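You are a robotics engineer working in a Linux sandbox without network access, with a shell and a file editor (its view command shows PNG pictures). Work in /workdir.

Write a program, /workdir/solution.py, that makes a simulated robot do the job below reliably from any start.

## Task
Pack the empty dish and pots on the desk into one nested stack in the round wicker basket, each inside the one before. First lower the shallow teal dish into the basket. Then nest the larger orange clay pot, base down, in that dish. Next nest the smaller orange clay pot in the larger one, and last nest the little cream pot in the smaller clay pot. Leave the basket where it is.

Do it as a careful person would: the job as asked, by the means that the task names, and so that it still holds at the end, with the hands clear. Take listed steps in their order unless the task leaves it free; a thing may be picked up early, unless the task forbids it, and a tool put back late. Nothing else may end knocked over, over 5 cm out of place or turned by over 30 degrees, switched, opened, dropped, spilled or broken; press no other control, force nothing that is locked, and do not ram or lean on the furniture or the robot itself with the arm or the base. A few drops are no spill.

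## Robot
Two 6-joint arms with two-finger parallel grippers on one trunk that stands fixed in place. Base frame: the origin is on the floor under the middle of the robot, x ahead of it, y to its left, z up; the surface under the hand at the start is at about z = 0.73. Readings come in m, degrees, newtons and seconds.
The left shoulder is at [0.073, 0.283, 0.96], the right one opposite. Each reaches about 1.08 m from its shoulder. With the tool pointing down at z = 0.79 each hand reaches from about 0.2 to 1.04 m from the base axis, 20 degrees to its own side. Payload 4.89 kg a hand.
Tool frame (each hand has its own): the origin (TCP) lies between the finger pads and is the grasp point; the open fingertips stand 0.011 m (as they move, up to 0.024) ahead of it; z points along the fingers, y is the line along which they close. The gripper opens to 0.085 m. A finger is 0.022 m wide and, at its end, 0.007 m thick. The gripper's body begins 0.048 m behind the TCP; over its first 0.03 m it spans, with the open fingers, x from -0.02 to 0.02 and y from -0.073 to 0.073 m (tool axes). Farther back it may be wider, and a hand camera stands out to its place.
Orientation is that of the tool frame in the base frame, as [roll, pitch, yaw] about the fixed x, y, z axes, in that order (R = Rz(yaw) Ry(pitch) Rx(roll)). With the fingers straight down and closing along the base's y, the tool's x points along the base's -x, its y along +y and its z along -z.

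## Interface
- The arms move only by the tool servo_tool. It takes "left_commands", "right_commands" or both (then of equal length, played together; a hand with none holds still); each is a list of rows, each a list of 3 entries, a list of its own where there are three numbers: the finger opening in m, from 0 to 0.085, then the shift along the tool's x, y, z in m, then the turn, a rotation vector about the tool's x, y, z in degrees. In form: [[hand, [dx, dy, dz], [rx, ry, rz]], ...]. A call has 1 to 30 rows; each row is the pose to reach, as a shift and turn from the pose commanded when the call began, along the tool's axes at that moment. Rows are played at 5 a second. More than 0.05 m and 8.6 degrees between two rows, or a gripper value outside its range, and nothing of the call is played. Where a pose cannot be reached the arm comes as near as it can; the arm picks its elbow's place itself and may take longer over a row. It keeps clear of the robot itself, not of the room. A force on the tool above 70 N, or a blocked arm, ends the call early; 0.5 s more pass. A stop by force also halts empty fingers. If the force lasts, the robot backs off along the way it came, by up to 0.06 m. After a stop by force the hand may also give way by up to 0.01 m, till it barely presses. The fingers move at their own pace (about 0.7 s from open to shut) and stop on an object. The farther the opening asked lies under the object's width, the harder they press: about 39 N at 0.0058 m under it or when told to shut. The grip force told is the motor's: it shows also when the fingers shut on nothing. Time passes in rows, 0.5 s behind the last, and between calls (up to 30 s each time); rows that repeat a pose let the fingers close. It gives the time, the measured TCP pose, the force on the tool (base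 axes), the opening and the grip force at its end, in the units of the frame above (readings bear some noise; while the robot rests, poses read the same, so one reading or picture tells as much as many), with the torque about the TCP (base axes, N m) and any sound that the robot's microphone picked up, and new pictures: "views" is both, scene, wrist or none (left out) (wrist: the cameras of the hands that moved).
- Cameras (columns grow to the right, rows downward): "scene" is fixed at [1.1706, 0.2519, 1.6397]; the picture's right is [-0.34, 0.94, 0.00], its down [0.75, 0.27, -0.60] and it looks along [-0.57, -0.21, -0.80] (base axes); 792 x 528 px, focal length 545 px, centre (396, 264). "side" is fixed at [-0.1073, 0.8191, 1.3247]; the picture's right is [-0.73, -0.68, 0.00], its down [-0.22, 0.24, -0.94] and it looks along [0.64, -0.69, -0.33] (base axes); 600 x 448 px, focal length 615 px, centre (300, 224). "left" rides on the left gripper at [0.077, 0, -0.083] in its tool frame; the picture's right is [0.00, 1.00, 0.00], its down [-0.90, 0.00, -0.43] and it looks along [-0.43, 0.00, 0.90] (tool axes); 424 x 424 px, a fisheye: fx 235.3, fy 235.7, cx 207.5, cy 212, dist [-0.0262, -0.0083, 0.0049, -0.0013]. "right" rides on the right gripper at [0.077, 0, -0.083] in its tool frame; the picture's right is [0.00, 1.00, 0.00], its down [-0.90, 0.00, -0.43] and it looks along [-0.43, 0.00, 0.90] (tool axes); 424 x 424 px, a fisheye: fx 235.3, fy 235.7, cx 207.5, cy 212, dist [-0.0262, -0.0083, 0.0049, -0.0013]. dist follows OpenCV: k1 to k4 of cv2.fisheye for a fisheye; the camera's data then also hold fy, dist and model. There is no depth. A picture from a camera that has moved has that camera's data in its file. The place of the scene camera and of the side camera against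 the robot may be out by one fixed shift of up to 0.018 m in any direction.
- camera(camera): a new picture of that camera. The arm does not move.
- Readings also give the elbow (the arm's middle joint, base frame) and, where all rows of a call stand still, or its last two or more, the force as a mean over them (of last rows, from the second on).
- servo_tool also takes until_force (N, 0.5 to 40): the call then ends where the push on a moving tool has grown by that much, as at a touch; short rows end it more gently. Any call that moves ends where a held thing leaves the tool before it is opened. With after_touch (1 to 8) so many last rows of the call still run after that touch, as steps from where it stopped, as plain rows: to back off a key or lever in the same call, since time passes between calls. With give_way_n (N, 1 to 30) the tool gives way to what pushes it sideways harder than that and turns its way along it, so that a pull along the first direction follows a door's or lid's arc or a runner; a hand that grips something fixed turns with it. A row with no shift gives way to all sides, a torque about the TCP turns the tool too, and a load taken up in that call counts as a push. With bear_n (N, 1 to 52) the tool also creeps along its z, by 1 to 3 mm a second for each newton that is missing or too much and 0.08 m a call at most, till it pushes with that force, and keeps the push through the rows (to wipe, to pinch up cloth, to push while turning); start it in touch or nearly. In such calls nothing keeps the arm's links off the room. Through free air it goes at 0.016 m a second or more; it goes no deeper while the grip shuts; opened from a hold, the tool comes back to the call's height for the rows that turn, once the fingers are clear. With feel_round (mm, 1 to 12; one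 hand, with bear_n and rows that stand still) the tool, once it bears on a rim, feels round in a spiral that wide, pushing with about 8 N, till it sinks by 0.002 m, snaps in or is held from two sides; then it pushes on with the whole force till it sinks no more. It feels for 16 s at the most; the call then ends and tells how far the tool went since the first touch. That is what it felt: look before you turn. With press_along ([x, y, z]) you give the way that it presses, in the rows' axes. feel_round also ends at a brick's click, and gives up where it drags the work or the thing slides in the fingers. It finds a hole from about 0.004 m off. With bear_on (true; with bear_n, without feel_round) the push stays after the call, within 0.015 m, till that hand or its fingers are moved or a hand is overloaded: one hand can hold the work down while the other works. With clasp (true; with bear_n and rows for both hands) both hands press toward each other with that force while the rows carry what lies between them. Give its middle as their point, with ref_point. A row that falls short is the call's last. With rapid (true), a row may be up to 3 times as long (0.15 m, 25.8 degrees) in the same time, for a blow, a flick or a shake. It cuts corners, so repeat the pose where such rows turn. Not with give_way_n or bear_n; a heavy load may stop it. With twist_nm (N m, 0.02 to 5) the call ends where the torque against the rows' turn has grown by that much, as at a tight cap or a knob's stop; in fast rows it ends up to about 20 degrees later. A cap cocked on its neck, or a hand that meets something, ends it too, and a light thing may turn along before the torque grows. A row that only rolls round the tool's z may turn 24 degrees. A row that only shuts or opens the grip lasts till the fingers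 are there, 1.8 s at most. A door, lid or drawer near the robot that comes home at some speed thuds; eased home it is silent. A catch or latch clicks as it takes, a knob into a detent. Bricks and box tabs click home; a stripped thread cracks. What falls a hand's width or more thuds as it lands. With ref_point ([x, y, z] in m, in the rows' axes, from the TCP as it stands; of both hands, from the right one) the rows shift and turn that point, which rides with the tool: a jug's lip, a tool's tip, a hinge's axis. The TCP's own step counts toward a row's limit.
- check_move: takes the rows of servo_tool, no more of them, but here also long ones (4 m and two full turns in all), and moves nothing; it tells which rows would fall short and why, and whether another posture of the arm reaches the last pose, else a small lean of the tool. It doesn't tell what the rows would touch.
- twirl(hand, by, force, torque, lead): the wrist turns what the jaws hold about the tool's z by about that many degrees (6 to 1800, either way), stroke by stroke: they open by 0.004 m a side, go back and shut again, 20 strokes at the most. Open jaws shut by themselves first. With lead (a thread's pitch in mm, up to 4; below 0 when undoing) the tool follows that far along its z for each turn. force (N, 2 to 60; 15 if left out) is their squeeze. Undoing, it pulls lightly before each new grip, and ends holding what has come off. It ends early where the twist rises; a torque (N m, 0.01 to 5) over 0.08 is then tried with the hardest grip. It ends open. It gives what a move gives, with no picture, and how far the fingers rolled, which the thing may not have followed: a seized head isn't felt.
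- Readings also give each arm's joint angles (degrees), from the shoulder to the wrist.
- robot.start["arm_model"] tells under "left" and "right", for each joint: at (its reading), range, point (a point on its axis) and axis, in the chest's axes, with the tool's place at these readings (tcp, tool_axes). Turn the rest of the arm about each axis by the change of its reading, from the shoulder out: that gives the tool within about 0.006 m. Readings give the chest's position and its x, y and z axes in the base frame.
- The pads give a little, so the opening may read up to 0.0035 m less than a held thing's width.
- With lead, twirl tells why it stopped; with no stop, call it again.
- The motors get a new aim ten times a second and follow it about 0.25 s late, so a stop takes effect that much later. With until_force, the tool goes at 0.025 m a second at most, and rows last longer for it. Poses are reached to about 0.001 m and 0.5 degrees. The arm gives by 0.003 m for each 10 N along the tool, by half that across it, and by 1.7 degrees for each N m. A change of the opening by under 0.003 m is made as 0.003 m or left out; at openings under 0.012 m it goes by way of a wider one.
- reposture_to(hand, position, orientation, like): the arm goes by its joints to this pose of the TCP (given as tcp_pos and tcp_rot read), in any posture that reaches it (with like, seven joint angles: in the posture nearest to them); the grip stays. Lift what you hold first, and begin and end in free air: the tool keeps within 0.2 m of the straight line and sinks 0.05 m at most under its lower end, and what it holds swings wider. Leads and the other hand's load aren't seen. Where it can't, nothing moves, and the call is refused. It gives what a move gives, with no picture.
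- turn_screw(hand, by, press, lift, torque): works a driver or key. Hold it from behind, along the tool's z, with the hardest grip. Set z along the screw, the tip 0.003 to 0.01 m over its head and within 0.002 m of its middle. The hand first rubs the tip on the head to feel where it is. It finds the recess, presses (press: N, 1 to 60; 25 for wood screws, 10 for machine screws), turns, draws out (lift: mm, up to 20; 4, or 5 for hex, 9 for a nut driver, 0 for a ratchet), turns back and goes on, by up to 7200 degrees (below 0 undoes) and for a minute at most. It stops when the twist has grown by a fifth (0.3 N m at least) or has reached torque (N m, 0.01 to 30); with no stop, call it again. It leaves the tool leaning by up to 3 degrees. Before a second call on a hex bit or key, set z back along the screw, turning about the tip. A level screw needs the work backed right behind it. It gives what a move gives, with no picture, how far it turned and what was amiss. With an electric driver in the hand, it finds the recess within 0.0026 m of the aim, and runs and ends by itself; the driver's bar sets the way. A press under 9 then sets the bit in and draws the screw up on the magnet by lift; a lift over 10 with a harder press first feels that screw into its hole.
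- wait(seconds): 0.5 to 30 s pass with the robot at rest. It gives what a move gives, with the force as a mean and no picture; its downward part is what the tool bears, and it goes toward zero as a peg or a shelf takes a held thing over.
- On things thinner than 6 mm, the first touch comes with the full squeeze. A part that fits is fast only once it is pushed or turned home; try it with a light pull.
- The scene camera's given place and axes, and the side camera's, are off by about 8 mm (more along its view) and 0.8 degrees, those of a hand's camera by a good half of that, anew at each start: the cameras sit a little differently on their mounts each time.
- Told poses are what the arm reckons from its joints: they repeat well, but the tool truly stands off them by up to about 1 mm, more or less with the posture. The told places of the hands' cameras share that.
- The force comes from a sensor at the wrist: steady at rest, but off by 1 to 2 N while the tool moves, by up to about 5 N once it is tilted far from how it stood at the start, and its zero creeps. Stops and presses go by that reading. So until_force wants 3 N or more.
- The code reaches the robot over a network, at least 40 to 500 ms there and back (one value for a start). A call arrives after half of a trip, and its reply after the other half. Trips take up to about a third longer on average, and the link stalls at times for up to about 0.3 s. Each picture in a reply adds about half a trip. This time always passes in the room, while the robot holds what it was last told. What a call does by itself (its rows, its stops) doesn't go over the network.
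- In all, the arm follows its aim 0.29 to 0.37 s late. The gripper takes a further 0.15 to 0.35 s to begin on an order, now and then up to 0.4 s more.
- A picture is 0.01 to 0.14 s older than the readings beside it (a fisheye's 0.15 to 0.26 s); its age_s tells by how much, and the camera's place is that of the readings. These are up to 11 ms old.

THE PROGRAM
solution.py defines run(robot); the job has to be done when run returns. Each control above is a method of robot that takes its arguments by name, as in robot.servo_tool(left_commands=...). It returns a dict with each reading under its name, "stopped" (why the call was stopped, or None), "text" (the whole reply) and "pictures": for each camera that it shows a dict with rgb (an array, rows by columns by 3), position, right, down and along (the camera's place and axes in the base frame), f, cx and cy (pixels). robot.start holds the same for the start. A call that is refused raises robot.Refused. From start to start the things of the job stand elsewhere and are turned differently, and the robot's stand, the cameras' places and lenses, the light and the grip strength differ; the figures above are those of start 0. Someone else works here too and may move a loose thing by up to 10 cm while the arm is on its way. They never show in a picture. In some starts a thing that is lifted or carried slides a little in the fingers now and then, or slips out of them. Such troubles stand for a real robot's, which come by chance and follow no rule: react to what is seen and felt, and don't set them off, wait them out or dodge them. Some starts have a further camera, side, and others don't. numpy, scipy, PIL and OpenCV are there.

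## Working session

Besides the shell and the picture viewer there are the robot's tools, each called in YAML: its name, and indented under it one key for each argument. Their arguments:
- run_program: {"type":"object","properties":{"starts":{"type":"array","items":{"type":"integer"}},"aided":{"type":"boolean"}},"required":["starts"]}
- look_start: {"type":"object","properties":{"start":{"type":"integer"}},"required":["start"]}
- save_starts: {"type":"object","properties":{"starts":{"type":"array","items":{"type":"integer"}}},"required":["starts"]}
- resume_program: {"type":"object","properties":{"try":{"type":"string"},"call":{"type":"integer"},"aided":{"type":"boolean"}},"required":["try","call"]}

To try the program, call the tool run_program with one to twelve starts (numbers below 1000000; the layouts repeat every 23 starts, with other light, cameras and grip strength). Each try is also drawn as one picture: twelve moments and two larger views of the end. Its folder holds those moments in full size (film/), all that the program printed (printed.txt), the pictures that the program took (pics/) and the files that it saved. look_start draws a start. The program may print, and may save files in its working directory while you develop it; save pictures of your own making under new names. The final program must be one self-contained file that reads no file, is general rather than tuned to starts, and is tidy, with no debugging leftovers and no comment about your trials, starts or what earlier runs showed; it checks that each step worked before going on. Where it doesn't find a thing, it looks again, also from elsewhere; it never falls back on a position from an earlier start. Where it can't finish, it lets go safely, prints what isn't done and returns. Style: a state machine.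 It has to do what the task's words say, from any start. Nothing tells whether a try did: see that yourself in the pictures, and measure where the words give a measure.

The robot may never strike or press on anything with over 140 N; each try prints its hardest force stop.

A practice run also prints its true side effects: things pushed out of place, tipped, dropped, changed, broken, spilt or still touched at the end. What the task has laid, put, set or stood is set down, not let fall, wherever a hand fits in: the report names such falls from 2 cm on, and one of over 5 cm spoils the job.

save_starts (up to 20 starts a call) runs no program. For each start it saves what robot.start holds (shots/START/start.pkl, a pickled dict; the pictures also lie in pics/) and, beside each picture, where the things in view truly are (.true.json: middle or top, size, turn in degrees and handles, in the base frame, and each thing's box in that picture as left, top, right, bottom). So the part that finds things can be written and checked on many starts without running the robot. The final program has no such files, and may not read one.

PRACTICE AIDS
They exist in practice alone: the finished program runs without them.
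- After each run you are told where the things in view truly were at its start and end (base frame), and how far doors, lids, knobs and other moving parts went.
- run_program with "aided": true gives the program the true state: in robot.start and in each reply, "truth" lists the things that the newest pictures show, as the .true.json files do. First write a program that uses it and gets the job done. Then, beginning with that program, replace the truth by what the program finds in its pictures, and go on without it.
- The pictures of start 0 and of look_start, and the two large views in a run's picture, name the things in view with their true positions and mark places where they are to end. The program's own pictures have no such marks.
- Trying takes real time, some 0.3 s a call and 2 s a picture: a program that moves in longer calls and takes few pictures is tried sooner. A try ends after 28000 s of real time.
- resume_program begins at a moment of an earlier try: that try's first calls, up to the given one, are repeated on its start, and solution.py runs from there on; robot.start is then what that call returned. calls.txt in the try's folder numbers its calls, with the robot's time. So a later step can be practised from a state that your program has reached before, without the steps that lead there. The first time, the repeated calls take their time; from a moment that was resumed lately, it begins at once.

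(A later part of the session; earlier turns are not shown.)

```bash
cd /workdir; sed -n 1,520p solution.py
```

```text
"""Nest the dish, the two clay pots and the cream pot in the wicker basket.

A pose is a 4 x 4 matrix in the base frame. A vessel's frame sits in the middle
of its mouth, with z pointing out of it. Lengths are in metres, angles in degrees.
"""
from collections import Counter
from dataclasses import dataclass
from enum import Enum, auto
from itertools import combinations_with_replacement, product

import cv2
import numpy as np
from scipy import ndimage
from scipy.optimize import least_squares
from scipy.spatial.transform import Rotation

DESK = 0.73
UP = np.array([0.0, 0.0, 1.0])


# ---------------------------------------------------------------- geometry

def shift(x=0.0, y=0.0, z=0.0):
    pose = np.eye(4)
    pose[:3, 3] = x, y, z
    return pose


def turn(x=0.0, y=0.0, z=0.0):
    """The pose that turns by a rotation vector."""
    pose = np.eye(4)
    pose[:3, :3] = Rotation.from_rotvec([x, y, z], degrees=True).as_matrix()
    return pose


def turn_of(pose):
    return Rotation.from_matrix(pose[..., :3, :3]).as_rotvec(degrees=True)


def inv(pose):
    return np.linalg.inv(pose)


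def carry(pose, points):
    """Points given in a pose's frame, in the frame that the pose is given in."""
    return points @ np.swapaxes(pose[..., :3, :3], -1, -2) + pose[..., None, :3, 3]


def raised(pose, by):
    return shift(z=by) @ pose


def along(pose, frame, by):
    """A pose shifted along the axis of a frame."""
    return shift(*by * frame[:3, 2]) @ pose


def about(pose, pivot, motion):
    """A pose after a motion that is given in a pivot's frame."""
    return pivot @ motion @ inv(pivot) @ pose


def at_height(pose, z):
    return raised(pose, z - pose[2, 3])


def apart(a, b):
    """The level distance between two poses."""
    return float(np.linalg.norm(a[:2, 3] - b[:2, 3]))


def tilt(pose):
    return float(np.degrees(np.arccos(np.clip(pose[2, 2], -1, 1))))


def is_lying(pose):
    return tilt(pose) > 45


def yaw(pose):
    return float(np.degrees(np.arctan2(-pose[0, 1], pose[1, 1])))


def spun(pose, angle):
    """A pose turned about the vertical through it."""
    return about(pose, shift(*pose[:3, 3]), turn(z=angle))


def blend(a, b, shares):
    """Poses at these shares of the straight way from a to b. The turn about the vertical is
    made apart from the rest, so that the wrist never winds up and a held pot stays upright."""
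    swing = yaw(b) - yaw(a)
    rest = turn_of(inv(a) @ spun(b, -swing))
    return np.array([shift(*share * (b - a)[:3, 3]) @ spun(a @ turn(*share * rest), share * swing)
                     for share in shares])


def steps(a, b, length, angle):
    """How many steps of at most this length and angle lead from a to b."""
    swing = yaw(b) - yaw(a)
    turning = abs(swing) + np.linalg.norm(turn_of(inv(a) @ spun(b, -swing)))
    return max(1, int(np.ceil(max(np.linalg.norm((b - a)[:3, 3]) / length, turning / angle))))


def ramp(value, zero, one):
    return np.clip((value - zero) / (one - zero), 0, 1)


def unit(vectors):
    return vectors / (np.linalg.norm(vectors, axis=-1, keepdims=True) + 1e-12)


def ring(count):
    angle = np.linspace(0, 2 * np.pi, count, endpoint=False)
    return np.stack([np.cos(angle), np.sin(angle), 0 * angle], -1)


DOWN = turn(y=180)  # fingers straight down, camera on the robot's side


# ---------------------------------------------------------------- the things

@dataclass(frozen=True)
class Vessel:
    name: str
    colour: str
    outline: tuple         # (radius, depth under the rim), from the rim to the base
    mouth: float           # inner radius at the rim
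    wall: float = 0.0      # radius at which the wall is pinched; 0: gripped across
    slope: float = 0.0     # lean of the pinched wall
    bite: float = 0.0      # how far the fingertips go past the rim
    approach: float = 0.0  # finger opening on the way in
    held: tuple = ()       # least and most finger opening while it is held
    loosen: float = 0.0    # how much wider the fingers open to let it go
    seat: float = 0.0      # height of its rim over the rim of the one it rests in
    dip: float = 1.0       # how far under that rim the fingertips have room

    @property
    def radius(self):
        return self.outline[0][0]

    @property
    def height(self):
        return self.outline[-1][1]

    @property
    def drums(self):
        return tuple(zip(self.outline[::2], self.outline[1::2]))

    def hull(self, count):
        """Points round its outside."""
        return np.concatenate([radius * ring(count) - depth * UP for radius, depth in self.outline])

    def rocker(self, pose):
        """The frame about which it rocks when it stands in another vessel."""
        return pose @ shift(z=-0.8 * self.height)

    def on_desk(self, x, y, attitude=np.eye(4)):
        return shift(x, y, DESK - carry(attitude, self.hull(24))[:, 2].min()) @ attitude


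BASKET = Vessel("wicker basket", "wicker", ((0.0725, 0), (0.057, 0.071)), mouth=0.0655)
DISH = Vessel("teal dish", "teal", ((0.0548, 0), (0.034, 0.036)), mouth=0.054,
              wall=0.053, slope=30, bite=0.021, approach=0.026, held=(0.0012, 0.012),
              loosen=0.009, seat=-0.030)
LARGE = Vessel("larger clay pot", "clay",
               ((0.0598, 0), (0.0598, 0.018), (0.0535, 0.0185), (0.0395, 0.103)), mouth=0.055,
               wall=0.056, slope=15, bite=0.028, approach=0.036, held=(0.003, 0.022),
               loosen=0.018, seat=0.0815)
SMALL = Vessel("smaller clay pot", "clay",
               ((0.0475, 0), (0.0475, 0.0145), (0.0425, 0.015), (0.0315, 0.082)), mouth=0.044,
               wall=0.0445, slope=15, bite=0.022, approach=0.030, held=(0.003, 0.020),
               loosen=0.010, seat=-0.004, dip=-0.002)
CREAM = Vessel("cream pot", "cream", ((0.0255, 0), (0.0255, 0.070)), mouth=0.0223,
               bite=0.024, approach=0.078, held=(0.042, 0.057),
               loosen=0.006, seat=-0.005, dip=0.005)
NEST = (BASKET, DISH, LARGE, SMALL, CREAM)


# ---------------------------------------------------------------- the hand

OPEN = 0.085
TIP = np.array([0.011, 0.007])  # half a fingertip's width, and its thickness
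FRONT_BALLS = 11  # so many of the hand's balls lie in front of its camera


def fingertip(opening):
    """How far the fingertips stand ahead of the TCP; they swing on a link."""
    return np.sqrt(0.0575 ** 2 - (opening / 2 - 0.0057) ** 2) - 0.033


def tip_corners(opening):
    return np.array([(x * TIP[0], y * (opening / 2 + TIP[1]), fingertip(opening))
                     for x, y in product((-1, 1), repeat=2)])


def hand_balls(opening):
    """Balls (x, y, z, radius in the tool frame) that cover the hand."""
    half, tip = opening / 2, fingertip(opening)
    finger = [(half + 0.005, tip - 0.008, 0.011), (half + 0.007, tip - 0.026, 0.013),
              (half + 0.012, tip - 0.046, 0.019), (0.044 + half / 2, -0.050, 0.015),
              (0.058 + half / 6, -0.074, 0.014)]
    balls = [(0, side * y, z, r) for side in (-1, 1) for y, z, r in finger]
    balls += [(0, 0, -0.080, 0.040), (0, 0, -0.130, 0.045), (0, 0, -0.180, 0.045),
              (0.088, 0, -0.106, 0.025), (-0.048, 0, -0.107, 0.028)]
    return np.array(balls)


def grasp(vessel, side, lean):
    """The tool's pose in the vessel's frame. The vessel lies toward this side of the
    tool's y, and the tool leans about the line along which it closes."""
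    tips = shift(y=-side * vessel.wall) @ turn(x=side * vessel.slope)
    tips = tips @ shift(x=vessel.bite * np.clip(lean / 100, -0.6, 0.6), z=-vessel.bite)
    return tips @ DOWN @ turn(y=-lean) @ shift(z=-fingertip(np.mean(vessel.held)))


def hanging(vessel, pose, tool, opening):
    """The pose of a held vessel, put right where the fingers have closed so far that
    it can only hang by its collar, with the collar's wall flat between them."""
    if vessel.colour != "clay" or opening > vessel.radius - vessel.mouth + 0.0025:
        return pose
    tips = tool @ shift(z=fingertip(opening))
    local = inv(tips) @ pose
    side = np.sign(local[1, 3])
    local = turn(x=np.degrees(np.arctan(local[1, 2] / local[2, 2])) + 4 * side) @ local
    local[1, 3] = side * (vessel.mouth - 0.001)
    local[2, 3] = max(local[2, 3], 0.004 - vessel.outline[1][1])
    return tips @ local


# ---------------------------------------------------------------- pictures

def likeness(colour, rgb):
    """How well pixels match a colour, from 0 to 1."""
    red, green, blue = np.moveaxis(rgb, -1, 0)
    redness, blueness = (red + 8) / (green + 16), (blue + 8) / (green + 8)
    if colour == "teal":
        return ramp((red + 12) / (green + 8), 0.95, 0.85) * ramp(blueness, 1.4, 1.2)
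    if colour == "clay":
        return ramp(redness, 1.32, 1.46) * ramp(blueness, 1.1, 0.9)
    if colour == "wicker":
        return (ramp(redness, 1.05, 1.16) * ramp(redness, 1.6, 1.42)
                * ramp(blueness, 1.0, 0.9) * ramp(green, 150, 110))
    return ramp(redness, 0.72, 0.84) * ramp(redness, 1.26, 1.14) * ramp(blueness, 0.99, 0.92)


# Weights of red, green and blue that tell the inner side of an edge from the outer.
TEALER, REDDER = np.array([-1.5, 1.5, 0]), np.array([1.2, -1.6, 0])
BROWNER, BLUER = np.array([1.7, -2.7, 0.7]), np.array([-1.6, 0, 2.6])
DARKER = np.array([0, -1.0, 0])
WARMER = np.array([1.2, -1.0, 0])  # clay in front of the dark inside of a pot or of the basket


class View:
    """A hand camera's picture, the camera's pose, and which pixels show the room."""

    def __init__(self, picture, mount, tool, opening):
        self.picture = picture
        self.rgb = cv2.GaussianBlur(picture["rgb"].astype(np.float32), (0, 0), 0.7)
        told = shift(*picture["position"])
        axes = np.array([picture["right"], picture["down"], picture["along"]]).T
        told[:3, :3] = Rotation.from_matrix(axes).as_matrix()
        self.camera = told @ mount
        self.eye = self.camera[:3, 3]
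        self.fisheye = picture.get("model") == "fisheye"
        self.focus = np.array([picture["f"], picture.get("fy", picture["f"])])
        self.middle = np.array([picture["cx"], picture["cy"]])
        self.clear = np.ones(self.rgb.shape[:2], np.float32)
        if self.fisheye:
            rows, columns = np.indices(self.clear.shape)
            self.clear *= np.hypot(columns - self.middle[0], rows - self.middle[1]) < self.focus[0]
        balls = hand_balls(opening)[:FRONT_BALLS]
        centres = carry(tool, balls[:, :3])
        sizes = self.focus[0] * np.arcsin(balls[:, 3] / np.linalg.norm(centres - self.eye, axis=1))
        for pixel, size in zip(self.project(centres), sizes):
            cv2.circle(self.clear, tuple(pixel.round().astype(int).tolist()), int(size), 0, -1)

    def without(self, vessel, pose):
        """Which pixels show the room and not this vessel."""
        pixels = self.project(carry(pose, vessel.hull(24))).clip(-999, 1999).astype(np.int32)
        return cv2.fillConvexPoly(self.clear.copy(), cv2.convexHull(pixels), 0)

    def project(self, points):
        local = (points - self.eye) @ self.camera[:3, :3]
        if self.fisheye:
            off = np.linalg.norm(local[..., :2], axis=-1) + 1e-12
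            angle = np.arctan2(off, local[..., 2])
            scale = angle * np.polyval([*self.picture["dist"][::-1], 1], angle ** 2) / off
        else:
            scale = 1 / np.maximum(local[..., 2], 1e-6)
        return local[..., :2] * scale[..., None] * self.focus + self.middle

    def sample(self, points, *images):
        """What each image shows where these points lie; 0 outside of it."""
        pixels = self.project(points).astype(np.float32).reshape(-1, 2)
        count = len(pixels)
        pixels = np.resize(pixels, (count // 256 + 1, 256, 2)).clip(-9, 9999)
        return [cv2.remap(image, pixels, None, cv2.INTER_LINEAR)
                .reshape(-1, *image.shape[2:])[:count].reshape(points.shape[:-1] + image.shape[2:])
                for image in images]


# ---------------------------------------------------------------- outlines

def pierces(drum, eye, points, until):
    """Whether the rays from the eye through the points (at 1) meet a drum before `until`."""
    (top, high), (bottom, low) = drum
    ray = points - eye
    climb = np.where(np.abs(ray[..., 2]) < 1e-9, 1e-9, ray[..., 2])
    ends = (-high - eye[..., 2]) / climb, (-low - eye[..., 2]) / climb
    first, last = np.maximum(np.minimum(*ends), 0), np.minimum(np.maximum(*ends), until)
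    flare = (top - bottom) / (low - high)
    radius, growth = top + flare * (eye[..., 2] + high), flare * climb
    a = (ray[..., :2] ** 2).sum(-1) - growth ** 2
    b = (ray[..., :2] * eye[..., :2]).sum(-1) - radius * growth
    c = (eye[..., :2] ** 2).sum(-1) - radius ** 2
    nearest = np.clip(-b / np.maximum(a, 1e-12), first, last)
    return (first < last) & (np.min([(a * s + 2 * b) * s + c for s in (first, nearest, last)], 0) < 0)


def hides(vessel, pose, eye, points, until=1.0):
    """Which points a vessel hides from the eye; what shows through its mouth is not hidden."""
    eye, points = carry(inv(pose), eye[None])[0], carry(inv(pose), points)
    hidden = np.any([pierces(drum, eye, points, until) for drum in vessel.drums], 0)
    if until > 1:
        return hidden
    entry = eye + (points - eye) * (eye[2] / (eye[2] - points[..., 2:] + 1e-12))
    within = (np.linalg.norm(points[..., :2], axis=-1) < vessel.mouth) & (points[..., 2] > -vessel.height)
    return hidden & ~(within & (np.linalg.norm(entry[..., :2], axis=-1) < vessel.mouth) & (eye[2] > 0))


def outward(points, tangents, eye, inside):
    """Directions across an edge as the eye sees it, away from a point inside."""
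    across = unit(np.cross(tangents, points - eye))
    return across * np.sign((across * (points - inside)).sum(-1, keepdims=True))


def silhouette(vessel, eye, count):
    """For eyes (n, 1, 3) in a vessel's frame: points round its outline, the outward
    direction at each, and which of them do lie on the outline."""
    spokes, parts = ring(count), []
    for drum in vessel.drums:
        (top, high), (bottom, low) = drum
        skirt = top + (top - bottom) / (low - high) * (eye[..., 2] + high)
        facing = (eye * spokes).sum(-1) > skirt
        edges = [(top * spokes - high * UP, np.cross(UP, spokes), facing != (eye[..., 2] > -high)),
                 (bottom * spokes - low * UP, np.cross(UP, spokes), facing != (eye[..., 2] < -low))]
        level = np.linalg.norm(eye[..., :2], axis=-1) + 1e-12
        number = int(np.ceil(count * (low - high) / (2 * np.pi * top)))
        shares = (np.arange(number)[:, None] + 0.5) / number
        for side in (-1, 1):
            angle = np.arctan2(eye[..., 1], eye[..., 0]) + side * np.arccos(np.clip(skirt / level, -1, 1))
            spoke = np.stack([np.cos(angle), np.sin(angle), 0 * angle], -1)
            flank = (bottom - top) * spoke - (low - high) * UP
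            edges.append((top * spoke - high * UP + shares * flank, flank, np.abs(skirt) < level))
        for points, tangents, shown in edges:
            across = outward(points, tangents, eye, -(high + low) / 2 * UP)
            for other in vessel.drums:
                if other != drum:
                    shown = shown & ~pierces(other, eye, points + 0.001 * across, 9.0)
            parts.append((np.broadcast_to(points, across.shape), across,
                          np.broadcast_to(shown, across.shape[:-1])))
    return [np.concatenate(column, 1) for column in zip(*parts)]


def rim_circle(radius, eye, count):
    """The same for a circle round the mouth."""
    points = radius * ring(count)
    across = outward(points, np.cross(UP, points), eye, 0)
    shown = np.broadcast_to(unit(eye)[..., 2] > 0.2, across.shape[:-1])
    return np.broadcast_to(points, across.shape), across, shown


def edges_of(vessel, eye, count, sunk=False):
    """The edges by which a vessel is known: each with the way its inner side differs, and
    whether it must show. A pot that has sunk into another shows only its rim."""
    if vessel is CREAM:
        mouth = rim_circle(vessel.mouth, eye, count)
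        outside = rim_circle(vessel.radius, eye, count) if sunk else silhouette(vessel, eye, count)
        return [(mouth, DARKER, True), (outside, BLUER, not mouth[2].any())]
    if sunk:
        return [(rim_circle(vessel.radius, eye, count), -DARKER, True)]
    if vessel is DISH:  # its glossy outside mirrors the desk
        points, across, shown = rim_circle(vessel.radius, eye, count)
        free = ~pierces(vessel.drums[0], eye, points + 0.001 * across, 9.0)
        return [((points, across, shown & free), TEALER, True),
                ((points, across, shown & ~free), TEALER, False)]
    return [(silhouette(vessel, eye, count), REDDER if vessel.colour == "clay" else BROWNER, True)]


# ---------------------------------------------------------------- finding and measuring

def match(vessel, poses, view):
    """For each pose: the summed evidence along the vessel's outline, and how much of it shows."""
    eye = carry(inv(poses), view.eye[None])
    (points, across, shown), contrast, _ = edges_of(vessel, eye, 16)[-1 if is_lying(poses[0]) else 0]
    margin = min(0.009, vessel.radius / 4)
    inner, clear_in = view.sample(carry(poses, points - margin * across), view.rgb, view.clear)
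    outer, clear_out = view.sample(carry(poses, points + margin * across), view.rgb, view.clear)
    weight = shown * clear_in * clear_out / shown.sum(1, keepdims=True).clip(1)
    step = (inner - outer) @ contrast / (np.maximum(inner, outer)[..., :2].mean(-1) + 20)
    evidence = likeness(vessel.colour, inner) * ramp(step, 0.03, 0.2)
    if vessel is CREAM:
        evidence *= ramp(likeness("clay", outer), 1, 0)
    else:
        evidence *= 1 - likeness(vessel.colour, outer)
    return (weight * evidence).sum(1), weight.sum(1)


@dataclass
class Sighting:
    pose: np.ndarray
    support: float          # share of the visible outline that has an edge on it
    seen: float             # share of the outline that is visible

    @property
    def good(self):
        return self.support > 0.6 and self.seen > 0.25


def edge_offsets(vessel, pose, view, reach, others, sunk):
    """Rows (point, outward direction, how far out the picture's edge lies, its weight, its
    tolerance, whether it must show) for the visible edges, and the share that is visible."""
    rows, total = [], 0
    eye = carry(inv(pose), view.eye[None])[None]
    pixel = np.linalg.norm(eye) / view.focus[0]
    offsets = np.linspace(-1, 1, 33) * (reach + 3 * pixel)
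    gap = int(np.clip(round(1.5 * pixel / (offsets[1] - offsets[0])), 1, 6))
    for (points, across, shown), contrast, due in edges_of(vessel, eye, 72, sunk):
        points, across = carry(pose, points[shown]), across[shown] @ pose[:3, :3].T
        rgb, clear = view.sample(points[:, None] + offsets[:, None] * across[:, None],
                                 view.rgb, view.clear)
        visible, (backed, alike) = clear[:, 12:21].min(1) > 0.5, np.zeros((2, len(points)), bool)
        for (other, where), aside in product(others.items(), (0, 0.003)):
            visible &= ~hides(other, where, view.eye, points + aside * across)
            if contrast is REDDER and other.colour in ("clay", "wicker"):
                behind = hides(other, where, view.eye, points + aside * across, 9.0)
                backed |= behind
                alike |= behind & (other.colour == "clay")
        step = rgb[:, :-2 * gap] - rgb[:, 2 * gap:]
        fall = np.where(backed[:, None], step @ WARMER, step @ contrast)
        fall /= rgb[..., :2].mean(-1).max(1, keepdims=True) + 20
        fall *= clear[:, :-2 * gap] * clear[:, 2 * gap:]
        fitting = ndimage.maximum_filter1d(likeness(vessel.colour, rgb), 4 * gap + 1)[:, :-2 * gap]
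        fall *= 0.2 + 0.8 * fitting
        places = offsets[gap:-gap]
        best = (fall * (1 - 0.5 * (places / offsets[-1]) ** 2)).argmax(1)
        near = np.abs(np.arange(len(places)) - best[:, None]) <= gap
        peak = near * np.maximum(fall - 0.6 * fall.max(1, keepdims=True, where=near, initial=0), 0)
        found = (peak @ places) / (peak.sum(1) + 1e-12)
        weight = ramp(fall[np.arange(len(best)), best], 0.02, 0.10)
        tolerance = np.full(len(best), 0.013 * vessel.radius + 0.6 * pixel)
        rows.append(np.c_[points, across, found, weight, tolerance, due & ~alike][visible])
        total += due * len(points)
    rows = np.concatenate(rows)
    return rows, rows[:, -1].sum() / max(total, 1)


def fit_outline(vessel, guess, view, slack, others, sunk, pivot, widest):
    state, pose, stiffness = np.zeros(6), guess, slack ** -2.0
    for reach in np.r_[widest, np.geomspace(widest, 0.0015, 5)]:
        rows, seen = edge_offsets(vessel, pose, view, reach, others, sunk)
        points, across = carry(inv(pivot), rows[:, :3]), rows[:, 3:6] @ pivot[:3, :3]
        found, weight, tolerance, due = rows[:, 6:].T
        levers = np.c_[across, np.cross(points - state[:3], across)]
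        change = np.zeros(6)
        for spread in np.geomspace(reach, reach / 4, 4):
            trust = weight / (1 + ((found - levers @ change) / (tolerance + spread)) ** 2) ** 2
            trust = trust / (2 * tolerance) ** 2
            normal = levers.T @ (trust[:, None] * levers) + np.diag(stiffness)
            change = np.linalg.solve(normal, levers.T @ (trust * found) - stiffness * state)
        state = state + change
        pose = about(guess, pivot, shift(*state[:3]) @ turn(*np.degrees(state[3:])))
    agree = weight * (np.abs(found - levers @ change) < 1.8 * tolerance)
    return Sighting(pose, agree @ due / max(due.sum(), 1), seen)


def measure(vessel, guess, view, slack, others, sunk=False, pivot=None):
    """Fit a vessel's outline to the edges in a picture. The slack tells how far it may be from
    the guess, along and about the axes of a pivot. Others are vessels that may hide it."""
    pivot = shift(*guess[:3, 3]) if pivot is None else pivot
    slack = np.r_[slack[:3], np.radians(slack[3:])].clip(1e-5)
    widest = min(1.5 * slack[:3].max() + slack[3:].max() * vessel.height / 2, 0.4 * vessel.radius)
    seen = fit_outline(vessel, guess, view, slack, others, sunk, pivot, widest)
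    if seen.support < 0.9:  # a wide search can be drawn to a neighbour's edge
        near = fit_outline(vessel, guess, view, slack, others, sunk, pivot, widest / 4)
        seen = near if near.support > seen.support + 0.05 else seen
    return seen


def candidates(vessel, views, poses, others):
    """The few likeliest of these poses, no two of them close together."""
    middles = carry(poses, -vessel.height / 2 * UP[None])[:, 0]
    lying = len(poses) and is_lying(poses[0])
    likely = np.zeros(len(poses), bool)
    for view in views:
        tinted = likeness(vessel.colour, view.rgb) * view.clear
        red, green, blue = np.moveaxis(view.rgb + 8, -1, 0)
        if vessel is CREAM and lying:
            tinted *= blue / red > cv2.blur(blue / red, (91, 91)) + 0.02
        elif vessel is CREAM:
            tinted *= green < 0.8 * ndimage.maximum_filter(green, 61)
        likely |= view.sample(middles if lying else poses[:, :3, 3], cv2.blur(tinted, (7, 7)))[0] > 0.3
    for other, where in others.items():
        if where[2, 3] - other.height < DESK + 0.02:
            likely &= np.linalg.norm(middles[:, :2] - where[:2, 3], axis=1) > other.radius + vessel.radius / 3
    poses, middles, best = poses[likely], middles[likely], []
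    if len(poses):
        evidence, shown = np.sum([match(vessel, poses, view) for view in views], 0)
        scores = evidence / (shown + 0.3)
        while len(best) < 4 and scores.max() > 0.2:
            best.append(poses[scores.argmax()])
            scores[np.linalg.norm(middles - middles[scores.argmax()], axis=1) < 0.03] = 0
    return best


def faces(pose, view):
    """Whether a vessel's mouth is turned toward a camera."""
    return unit(view.eye - pose[:3, 3]) @ pose[:3, 2] > 0.2
```

```bash
cd /workdir; sed -n 520,960p solution.py
```

```text
def desk_poses(vessel, lying):
    """Poses all over the desk, upright or on the side."""
    attitudes, step = [np.eye(4)], 0.008
    if lying:
        (wide, high), (narrow, low) = vessel.outline[1], vessel.outline[-1]
        lean = 90 - np.degrees(np.arctan2(wide - narrow, low - high))
        attitudes, step = [turn(z=way) @ turn(y=lean) for way in range(0, 360, 20)], 0.012
    x, y = np.mgrid[0.45:1.15:step, -0.6:0.7:step].reshape(2, -1)
    poses = np.array([vessel.on_desk(0, 0, attitude) for attitude in attitudes])[:, None].repeat(len(x), 1)
    poses[..., 0, 3], poses[..., 1, 3] = x, y
    return poses.reshape(-1, 4, 4)


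# ---------------------------------------------------------------- the room

class Room:
    """Where the vessels are, and the space that the other things on the desk take up."""

    CELL = 0.01
    CORNER = np.array([0.40, -0.75, DESK + 0.01])
    CELLS = (90, 155, 28)

    def __init__(self):
        self.places = {}
        self.solid = np.ones(self.CELLS, bool)
        self.gaps = None

    def carve(self, views):
        """Clear the space through which a camera sees bare desk or floor."""
        for view in views:
            red, green, blue = np.moveaxis(view.rgb, -1, 0)
            bare = (red > 0.95 * green) & (blue < 0.92 * green) & (red < 1.7 * green) & (red > 60)
            bare = cv2.erode(bare * view.clear, np.ones((3, 3)))
            for vessel, pose in self.places.items():
                bare *= view.without(vessel, pose)
            cells = np.argwhere(self.solid)
            self.solid[tuple(cells.T)] = view.sample(self.CORNER + self.CELL * cells, bare)[0] < 0.9
        columns = self.CORNER[:2] + self.CELL * np.moveaxis(np.indices(self.CELLS[:2]), 0, -1)
        for vessel, pose in self.places.items():
            self.solid[np.linalg.norm(columns - pose[:2, 3], axis=-1) < vessel.radius + 0.012] = False
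        heights = np.logical_and.accumulate(self.solid, axis=2).sum(2)
        heights = ndimage.grey_opening(ndimage.grey_closing(heights, 5), 2)
        free = np.arange(self.CELLS[2]) >= heights[..., None]
        self.gaps = (ndimage.distance_transform_edt(free) - 0.5) * self.CELL

    def distance(self, points, ignore=()):
        """How far points are from everything that is on the desk."""
        cells = (points - self.CORNER) / self.CELL
        inside = np.clip(cells, 0, np.array(self.CELLS) - 1)
        gaps = ndimage.map_coordinates(self.gaps, np.moveaxis(inside, -1, 0), order=1)
        gaps = np.hypot(gaps.clip(0), self.CELL * np.linalg.norm(cells - inside, axis=-1))
        for vessel, pose in self.places.items():
            if vessel not in ignore:
                local = carry(inv(pose), points)
                beside = np.linalg.norm(local[..., :2], axis=-1) - vessel.radius
                beyond = np.abs(local[..., 2] + vessel.height / 2) - vessel.height / 2
                gaps = np.minimum(gaps, np.hypot(beside.clip(0), beyond.clip(0)))
        return gaps


# ---------------------------------------------------------------- the arms

class Arm:
    """One arm: its latest readings, its reach and its moves."""

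    MOST_ROWS = 30

    def __init__(self, robot, side):
        self.robot, self.side = robot, side
        self.outward = 1 if side == "left" else -1
        model = robot.start["arm_model"][side]
        base, shoulder, _, elbow, wrist1, wrist2, flange = np.array(model["point"])
        across, forward, tcp = np.array(model["axis"][1]), np.array(model["axis"][5]), model["tcp"]

        def in_plane(link):
            return np.linalg.norm(link - (link @ across) * across)

        self.shoulder = base + robot.start["chest position"]
        self.upper, self.fore = in_plane(elbow - shoulder), in_plane(wrist1 - elbow)
        self.offset = (base - wrist2) @ across
        self.knuckle = abs((flange - wrist2) @ forward)
        self.hand = abs((tcp - wrist2) @ np.array(model["axis"][6]))
        self.home = shift(0.42, 0.48 * self.outward, 1.08) @ turn(z=20 * self.outward) @ DOWN
        self.grip = OPEN
        self.read(robot.start)

    def read(self, reply):
        self.reply = reply
        self.pose = shift(*reply[f"{self.side}_tcp_pos"])
        self.pose[:3, :3] = Rotation.from_euler(
            "xyz", reply[f"{self.side}_tcp_rot"], degrees=True).as_matrix()
        self.opening = reply[f"{self.side}_gripper_width"]

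    def posture(self, poses):
        """For tool poses: the reach to spare, the wrist's roll, and points along
        the wrist and the forearm."""
        x, y, z, tcp = (poses[..., :3, k] for k in range(4))
        centre = tcp - self.hand * z
        dx, dy = centre[..., 0] - self.shoulder[0], centre[..., 1] - self.shoulder[1]
        swing = np.arctan2(dy, dx) + np.arcsin(np.clip(self.offset / np.hypot(dx, dy), -1, 1))
        across = np.stack([-np.sin(swing), np.cos(swing), 0 * swing], -1)
        forward = np.cross(z, across)
        forward /= np.linalg.norm(forward, axis=-1, keepdims=True)
        knuckle = centre - self.knuckle * forward
        wrist = knuckle + self.offset * across
        span = np.linalg.norm(wrist - self.shoulder, axis=-1)
        roll = np.degrees(np.arctan2((y * forward).sum(-1), -(x * forward).sum(-1)))
        forearm = wrist + 0.2 * (self.shoulder + 0.2 * UP - wrist)
        return self.upper + self.fore - span, roll, np.stack([centre, knuckle, wrist, forearm], -2)

    def balls(self, poses, opening, load=None):
        """Centres and radii of balls that cover the arm, its hand and points of a load."""
        own = hand_balls(opening)
        if load is not None:
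            own = np.vstack([own, np.c_[load, np.full(len(load), 0.002)]])
        links = self.posture(poses)[2]
        return (np.concatenate([carry(poses, own[:, :3]), links], -2),
                np.r_[own[:, 3], np.full(links.shape[-2], 0.06)])

    def play(self, poses, **options):
        """Run the tool through these poses; True where nothing stopped it."""
        for first in range(0, len(poses), self.MOST_ROWS):
            part = inv(self.pose) @ np.array(poses[first:first + self.MOST_ROWS])
            rows = [[float(self.grip), row[:3, 3].tolist(), turn_of(row).tolist()] for row in part]
            self.read(self.robot.servo_tool(**{f"{self.side}_commands": rows}, **options))
            if self.reply["stopped"]:
                return False
        return True

    def move(self, *way, step=0.035):
        """Go straight from pose to pose, easing in and out; True where the tool got there."""
        poses, last = [], self.pose
        for pose in way:
            count = steps(last, pose, step, 6.5)
            shares = np.arange(1, count + 1) if count < 3 else np.r_[np.arange(0.35, count), count]
            poses += list(blend(last, pose, shares / count))
            last = pose
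        return self.play(poses + [last] * 2) and steps(self.pose, last, 0.006, 3) == 1

    def feel(self, pose, force=3.5):
        """Creep toward a pose until the hand meets something; tells how far short it ends."""
        count = steps(self.pose, pose, 0.005, 3)
        self.play(blend(self.pose, pose, np.arange(1, count + 1) / count), until_force=force)
        return float(np.linalg.norm((pose - self.pose)[:3, 3]))

    def set_fingers(self, opening):
        """True where the fingers stand at least that wide."""
        self.grip = min(opening, OPEN)
        self.play([self.pose] * 5)
        return self.opening > self.grip - 0.002


# ---------------------------------------------------------------- keeping track

class Eyes:
    """Takes pictures and keeps the vessels' places in the room up to date."""

    def __init__(self, robot, room, stack):
        self.robot, self.room, self.stack = robot, room, stack
        self.mounts = {"left": np.eye(4), "right": np.eye(4)}

    def shoot(self, arm):
        picture = self.robot.camera(camera=arm.side)["pictures"][arm.side]
        return arm.side, picture, arm.pose, arm.opening

    def develop(self, shot):
        side, picture, tool, opening = shot
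        return View(picture, self.mounts[side], tool, opening)

    def look(self, arm):
        return self.develop(self.shoot(arm))

    def others(self, vessel):
        return {other: pose for other, pose in self.room.places.items() if other is not vessel}

    def guess_places(self, views):
        """Rough places, from cameras that are not yet calibrated."""
        for vessel in (DISH, LARGE, SMALL, BASKET, CREAM):
            found = candidates(vessel, views, desk_poses(vessel, False), self.others(vessel))
            if found:
                self.room.places[vessel] = found[0]

    def calibrate(self, shots):
        """Find how the hand cameras truly sit: a vessel must be in one place from all sides."""
        vessels, sides = list(self.room.places), list(self.mounts)
        sights = []
        for shot, vessel in product(shots, vessels):
            view = self.develop(shot)
            seen = measure(vessel, self.room.places[vessel], view, (0.012, 0.012, 0.012, 0, 0, 0),
                           self.others(vessel))
            if seen.support > 0.7 and seen.seen > 0.6:
                sights.append((sides.index(shot[0]), vessels.index(vessel), view.camera,
                               (inv(view.camera) @ seen.pose)[:3, 3]))
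        if not sights:
            return
        hand, which, cameras, local = (np.array(column) for column in zip(*sights))
        rims = np.array([self.room.places[vessel][:3, 3] for vessel in vessels])
        ranges = np.linalg.norm(local, axis=1, keepdims=True)

        def mounts(values):
            return np.array([shift(*row[:3]) @ turn(*row[3:]) for row in values[:12].reshape(2, 6)])

        def misfit(values):
            places = rims + values[12:].reshape(-1, 3)
            bearings = unit(carry(inv(cameras @ mounts(values)[hand]), places[which, None])[:, 0])
            errors = (bearings - local / ranges) / (0.001 + 0.0003 / ranges)
            return np.r_[errors.ravel(), values[:12] / np.tile(np.repeat([0.004, 0.4], 3), 2),
                         values[12:] / np.tile([0.05, 0.05, 0.001], len(rims))]

        values = least_squares(misfit, np.zeros(12 + rims.size), loss="soft_l1", x_scale="jac").x
        for side, mount in zip(sides, mounts(values)):
            self.mounts[side] = self.mounts[side] @ mount
        for vessel, change in zip(vessels, values[12:].reshape(-1, 3)):
            self.room.places[vessel] = shift(*change[:2]) @ self.room.places[vessel]

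    def face(self):
        """The vessel by which the stack is seen best."""
        return LARGE if LARGE in self.stack else BASKET

    def placed(self, vessel, pose):
        """All places, were a vessel in this pose. In the stack, what it holds goes
        with it, and what holds it follows its foot."""
        places = {**self.room.places, vessel: pose}
        if vessel in self.stack and vessel in self.room.places:
            old, index = self.room.places[vessel], self.stack.index(vessel)
            slid = shift(*(vessel.rocker(pose) - vessel.rocker(old))[:2, 3])
            places.update({outer: slid @ places[outer] for outer in self.stack[:index]})
            places.update({inner: pose @ inv(old) @ places[inner] for inner in self.stack[index + 1:]})
        return places

    def settle(self, vessel, pose):
        self.room.places.update(self.placed(vessel, pose))

    def over_basket(self, pose):
        foot = BASKET.outline[-1][0]
        return BASKET in self.room.places and apart(pose, self.room.places[BASKET]) < 0.9 * foot

    def at_rest(self, vessel, guess, view):
        """Measure a vessel that rests where it is guessed, give or take a little."""
        others = self.placed(vessel, guess)
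        del others[vessel]
        if vessel is LARGE and (vessel in self.stack or self.over_basket(guess)):
            return measure(vessel, guess, view, (0.0012, 0.0012, 0.002, 6, 6, 0), others,
                           pivot=vessel.rocker(guess))
        if vessel not in self.stack and self.over_basket(guess):
            return measure(vessel, guess, view, (0.004, 0.004, 0.005, 4, 4, 0), others,
                           sunk=vessel in (SMALL, CREAM))
        if is_lying(guess):
            return measure(vessel, guess, view, (0.008, 0.008, 0.0005, 0, 0, 10), others)
        seen = measure(vessel, guess, view, (0.008, 0.008, 0.0005, 0, 0, 0), others)
        return Sighting(at_height(seen.pose, guess[2, 3]), seen.support, seen.seen)

    def in_seat(self, vessel, seat, view):
        """Measure a vessel that stands in another, where it may also lean."""
        seen = self.at_rest(vessel, seat, view)
        if seen.support < 0.85:
            leaning = [about(seat, vessel.rocker(seat), turn(*lean * axis))
                       for lean, axis in product((10, 22), ring(8))]
            askew = [self.at_rest(vessel, guess, view) for guess in leaning]
            seen = max(seen, *askew, key=lambda other: other.support * other.good + 0.1 * (other is seen))
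        return seen

    def spots(self, vessel, lying, reach):
        """The poses in which a vessel could be resting, within reach of its last place."""
        poses = desk_poses(vessel, lying)
        if vessel in self.stack[1:]:
            poses[:, 2, 3] = self.room.places[vessel][2, 3]
        if vessel in self.room.places:
            poses = poses[np.linalg.norm((poses - self.room.places[vessel])[:, :2, 3], axis=1) < reach]
            axis = np.outer((0, 0.5, 1) if lying else (0,), -vessel.height * UP)
            poses = poses[self.room.distance(carry(poses, axis), NEST).min(1) > 0.005]
        return poses

    def find(self, vessel, views, stances, reach):
        """Search pictures for a vessel, lying or not; True where they agree on a place."""
        others = {other: pose for other, pose in self.others(vessel).items()
                  if not {vessel, other} <= set(self.stack)}
        guesses = [guess for lying in stances
                   for guess in candidates(vessel, views, self.spots(vessel, lying, reach), others)]
        if vessel is CREAM:  # its outline does not tell which end is open
            last = self.room.places.get(vessel, np.eye(4))
            guesses += [last] * is_lying(last)
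            guesses += [guess @ shift(z=-vessel.height) @ turn(x=180)
                        for guess in guesses if is_lying(guess)]
        best, best_score = None, 0
        for guess in guesses:
            sightings = [self.at_rest(vessel, guess, view) for view in views]
            seen = sum(sighting.seen for sighting in sightings)
            support = sum(sighting.support * sighting.seen for sighting in sightings) / (seen + 1e-9)
            score = support * seen ** 0.3 + 0.02 * sum(faces(guess, view) for view in views)
            if support > 0.72 and seen > 0.45 * np.sqrt(len(views)) and score > best_score:
                best = max(sightings, key=lambda sighting: sighting.support * sighting.seen).pose
                best_score = score
        if best is not None:
            self.settle(vessel, best)
        return best is not None

    def follow(self, view, focus, skip=None):
        """Check every vessel that should show in a picture, as someone may have moved it.
        True where the one in focus was seen."""
        focus = self.face() if focus in self.stack else focus
        confirmed = False
        for vessel in (self.face(), *NEST[len(self.stack):]):
            if vessel is skip or vessel not in self.room.places:
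                continue
            old = self.room.places[vessel]
            may_lean = vessel is focus and vessel in self.stack[1:]
            seen = (self.in_seat if may_lean else self.at_rest)(vessel, old, view)
            if vessel is focus and seen.good:
                self.settle(vessel, seen.pose)
                confirmed = True
            elif vessel is focus or (seen.seen > 0.5 and not seen.good):
                confirmed |= self.find(vessel, [view], [is_lying(old)], 0.14) and vessel is focus
        return confirmed

    def refine(self, vessel, view):
        """Measure where just in the stack its innermost vessel sits."""
        seen = measure(vessel, self.room.places[vessel], view, (0.002, 0.002, 0, 0, 0, 0),
                       self.others(vessel), sunk=vessel is SMALL)
        if seen.good:
            self.room.places[vessel] = seen.pose

    def in_hand(self, vessel, guess, view, arm):
        """Measure a held vessel. The pads leave it little play but to slide and swing between them."""
        guess = hanging(vessel, guess, arm.pose, arm.opening)
        pads = arm.pose @ shift(z=fingertip(arm.opening) - vessel.bite / 2)
        play = np.array([0.002, 0.0005, 0.002, 2, 5, 1])
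        seen = measure(vessel, guess, view, play, self.others(vessel), pivot=pads)
        if seen.support < 0.9:
            swung = [measure(vessel, about(guess, pads, turn(y=swing)), view, 2 * play,
                             self.others(vessel), pivot=pads) for swing in (-24, -12, 0, 12, 24)]
            seen = max(seen, *swung, key=lambda other: other.support + 0.1 * (other is seen))
        return seen


# ---------------------------------------------------------------- planning

BLOCKED = 100.0  # a cost from here on cannot be carried out
HOPELESS = 110.0  # the same, with a little room for a grip that has turned out differently
SPINS = np.array([turn(z=angle) for angle in range(0, 360, 10)])
DISH_TIP = 28    # the dish goes in far edge first, which leaves room for the outer finger


@dataclass
class Goal:
    seat: np.ndarray  # where the vessel is to rest
    entry: float      # from how far above it is lowered
    hosts: tuple      # what it goes into; nothing on the desk

    def above(self, put):
        return along(put, self.seat, self.entry) if self.hosts else raised(put, self.entry)

    def release(self, vessel, side, grip):
        """The tool's pose in the seat's frame as the vessel is let go."""
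        if vessel is DISH and self.hosts:
            return shift(y=side * 0.004, z=0.013) @ turn(x=-side * DISH_TIP) @ grip
        return grip


@dataclass
class Plan:
    arm: Arm
    side: int
    grip: np.ndarray  # the tool in the vessel's frame
    pick: np.ndarray  # the tool's pose at the grasp
    opening: float    # of the fingers on the way in
    goal: Goal
    cost: float


class Planner:
    def __init__(self, arms, room):
        self.arms, self.room = arms, room
        self.stands = []  # where vessels have stood on the desk
        self.failed = []  # tool poses from which a grasp did not work

    def strain(self, arm, poses, opening, ignore=(), load=None):
        """A cost for each row of poses: it grows as reach and clearance run out."""
        spare, roll, _ = arm.posture(poses)
        spare, roll = spare.min(-1), np.abs(roll).max(-1)
        centres, radii = arm.balls(poses, opening, load)
        gaps = self.room.distance(centres, ignore)
        idle = next(other for other in self.arms if other is not arm)
        for centre, radius in zip(*idle.balls(idle.home, OPEN)):
            gaps = np.minimum(gaps, np.linalg.norm(centres - centre, axis=-1) - radius - 0.04)
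        gap = (gaps - radii).min((-1, -2))
        over_desk = (centres[..., 2] - radii).min((-1, -2)) - DESK
        cost = 4 * ramp(spare, 0.04, 0) ** 2 + 5 * ramp(gap, 0.035, 0) ** 2 + (roll / 130) ** 2
        faults = np.maximum(0, [0.006 - spare, -gap, -over_desk, (roll - 140) / 1000]).sum(0)
        return cost + BLOCKED * ((faults > 0) + 10 * faults)

    def best_spin(self, arm, frame, grip, lifts, opening, ignore):
        """The cheapest tool pose for a grip, turned about the axis of a vessel's frame."""
        poses = frame @ SPINS @ grip
        stack = np.stack([shift(z=lift) @ poses for lift in lifts], 1)
        costs = self.strain(arm, stack, opening, ignore) + 8 * ramp(-poses[:, 2, 2], 0.8, 0) ** 2
        costs += BLOCKED * (poses[:, 1, 1] < -0.9)
        for failed in self.failed:
            costs += 20 * (np.abs(poses - failed) < (0.4, 0.4, 0.4, 0.03)).all((1, 2))
        if not is_lying(frame):  # a vessel that sits askew is taken on its high side
            costs += 200 * (poses[:, 2, 3].max() - poses[:, 2, 3])
        return poses[costs.argmin()], costs.min()

    def put(self, arm, vessel, side, grip, goal):
        return self.best_spin(arm, goal.seat, goal.release(vessel, side, grip), (0, goal.entry),
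                              vessel.held[1], (vessel, *goal.hosts))

    def transfer(self, vessel, place, goal, ignore=()):
        """The arm and grip that best take a vessel from a place to a goal."""
        leans, opening = (0, 10, 18, 26), vessel.approach
        if is_lying(place):
            leans = np.outer((-1, 1), (75, 90, 105) if is_lying(goal.seat) else (35, 45, 55)).ravel()
            opening = min(opening + 0.016, OPEN)
        plans = []
        for arm, side, lean in product(self.arms, (1, -1) if vessel.wall else (1,), leans):
            grip = grasp(vessel, side, lean)
            pick, take = self.best_spin(arm, place, grip, (0, 0.04, 0.09), opening, (vessel, *ignore))
            cost = take + self.put(arm, vessel, side, grip, goal)[1] + min(abs(lean) / 20, 1.5) ** 2
            plans.append(Plan(arm, side, grip, pick, opening, goal, cost))
        return min(plans, key=lambda plan: plan.cost)

    def free_spots(self, vessel, attitude=np.eye(4)):
        """Clear places on the desk, between those where vessels have stood."""
        for (a, b), share in product(combinations_with_replacement(self.stands, 2), (0.33, 0.67)):
            x, y = (a + share * (b - a))[:2, 3] + attitude[:2, 2] * vessel.height / 2
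            seat = vessel.on_desk(x, y, attitude)
            if self.room.distance(carry(seat, vessel.hull(8)), [vessel]).min() > 0.03:
                yield Goal(seat, 0.05, ())

    def detour(self, vessel, place, final, ignore):
        """The plan that takes a vessel to the free spot from which it best goes on, if any. Where
        the cream pot lies so that it cannot be stood up, it is laid with its mouth toward the robot."""
        options = [(goal, self.transfer(vessel, goal.seat, final).cost) for goal in self.free_spots(vessel)]
        if vessel is CREAM and is_lying(place):
            options += [(goal, 15) for goal in self.free_spots(vessel, turn(y=-90))]
        plans = []
        for goal, onward in options:
            plans.append(self.transfer(vessel, place, goal, ignore))
            plans[-1].cost += onward + 5 * apart(goal.seat, final.seat)
```

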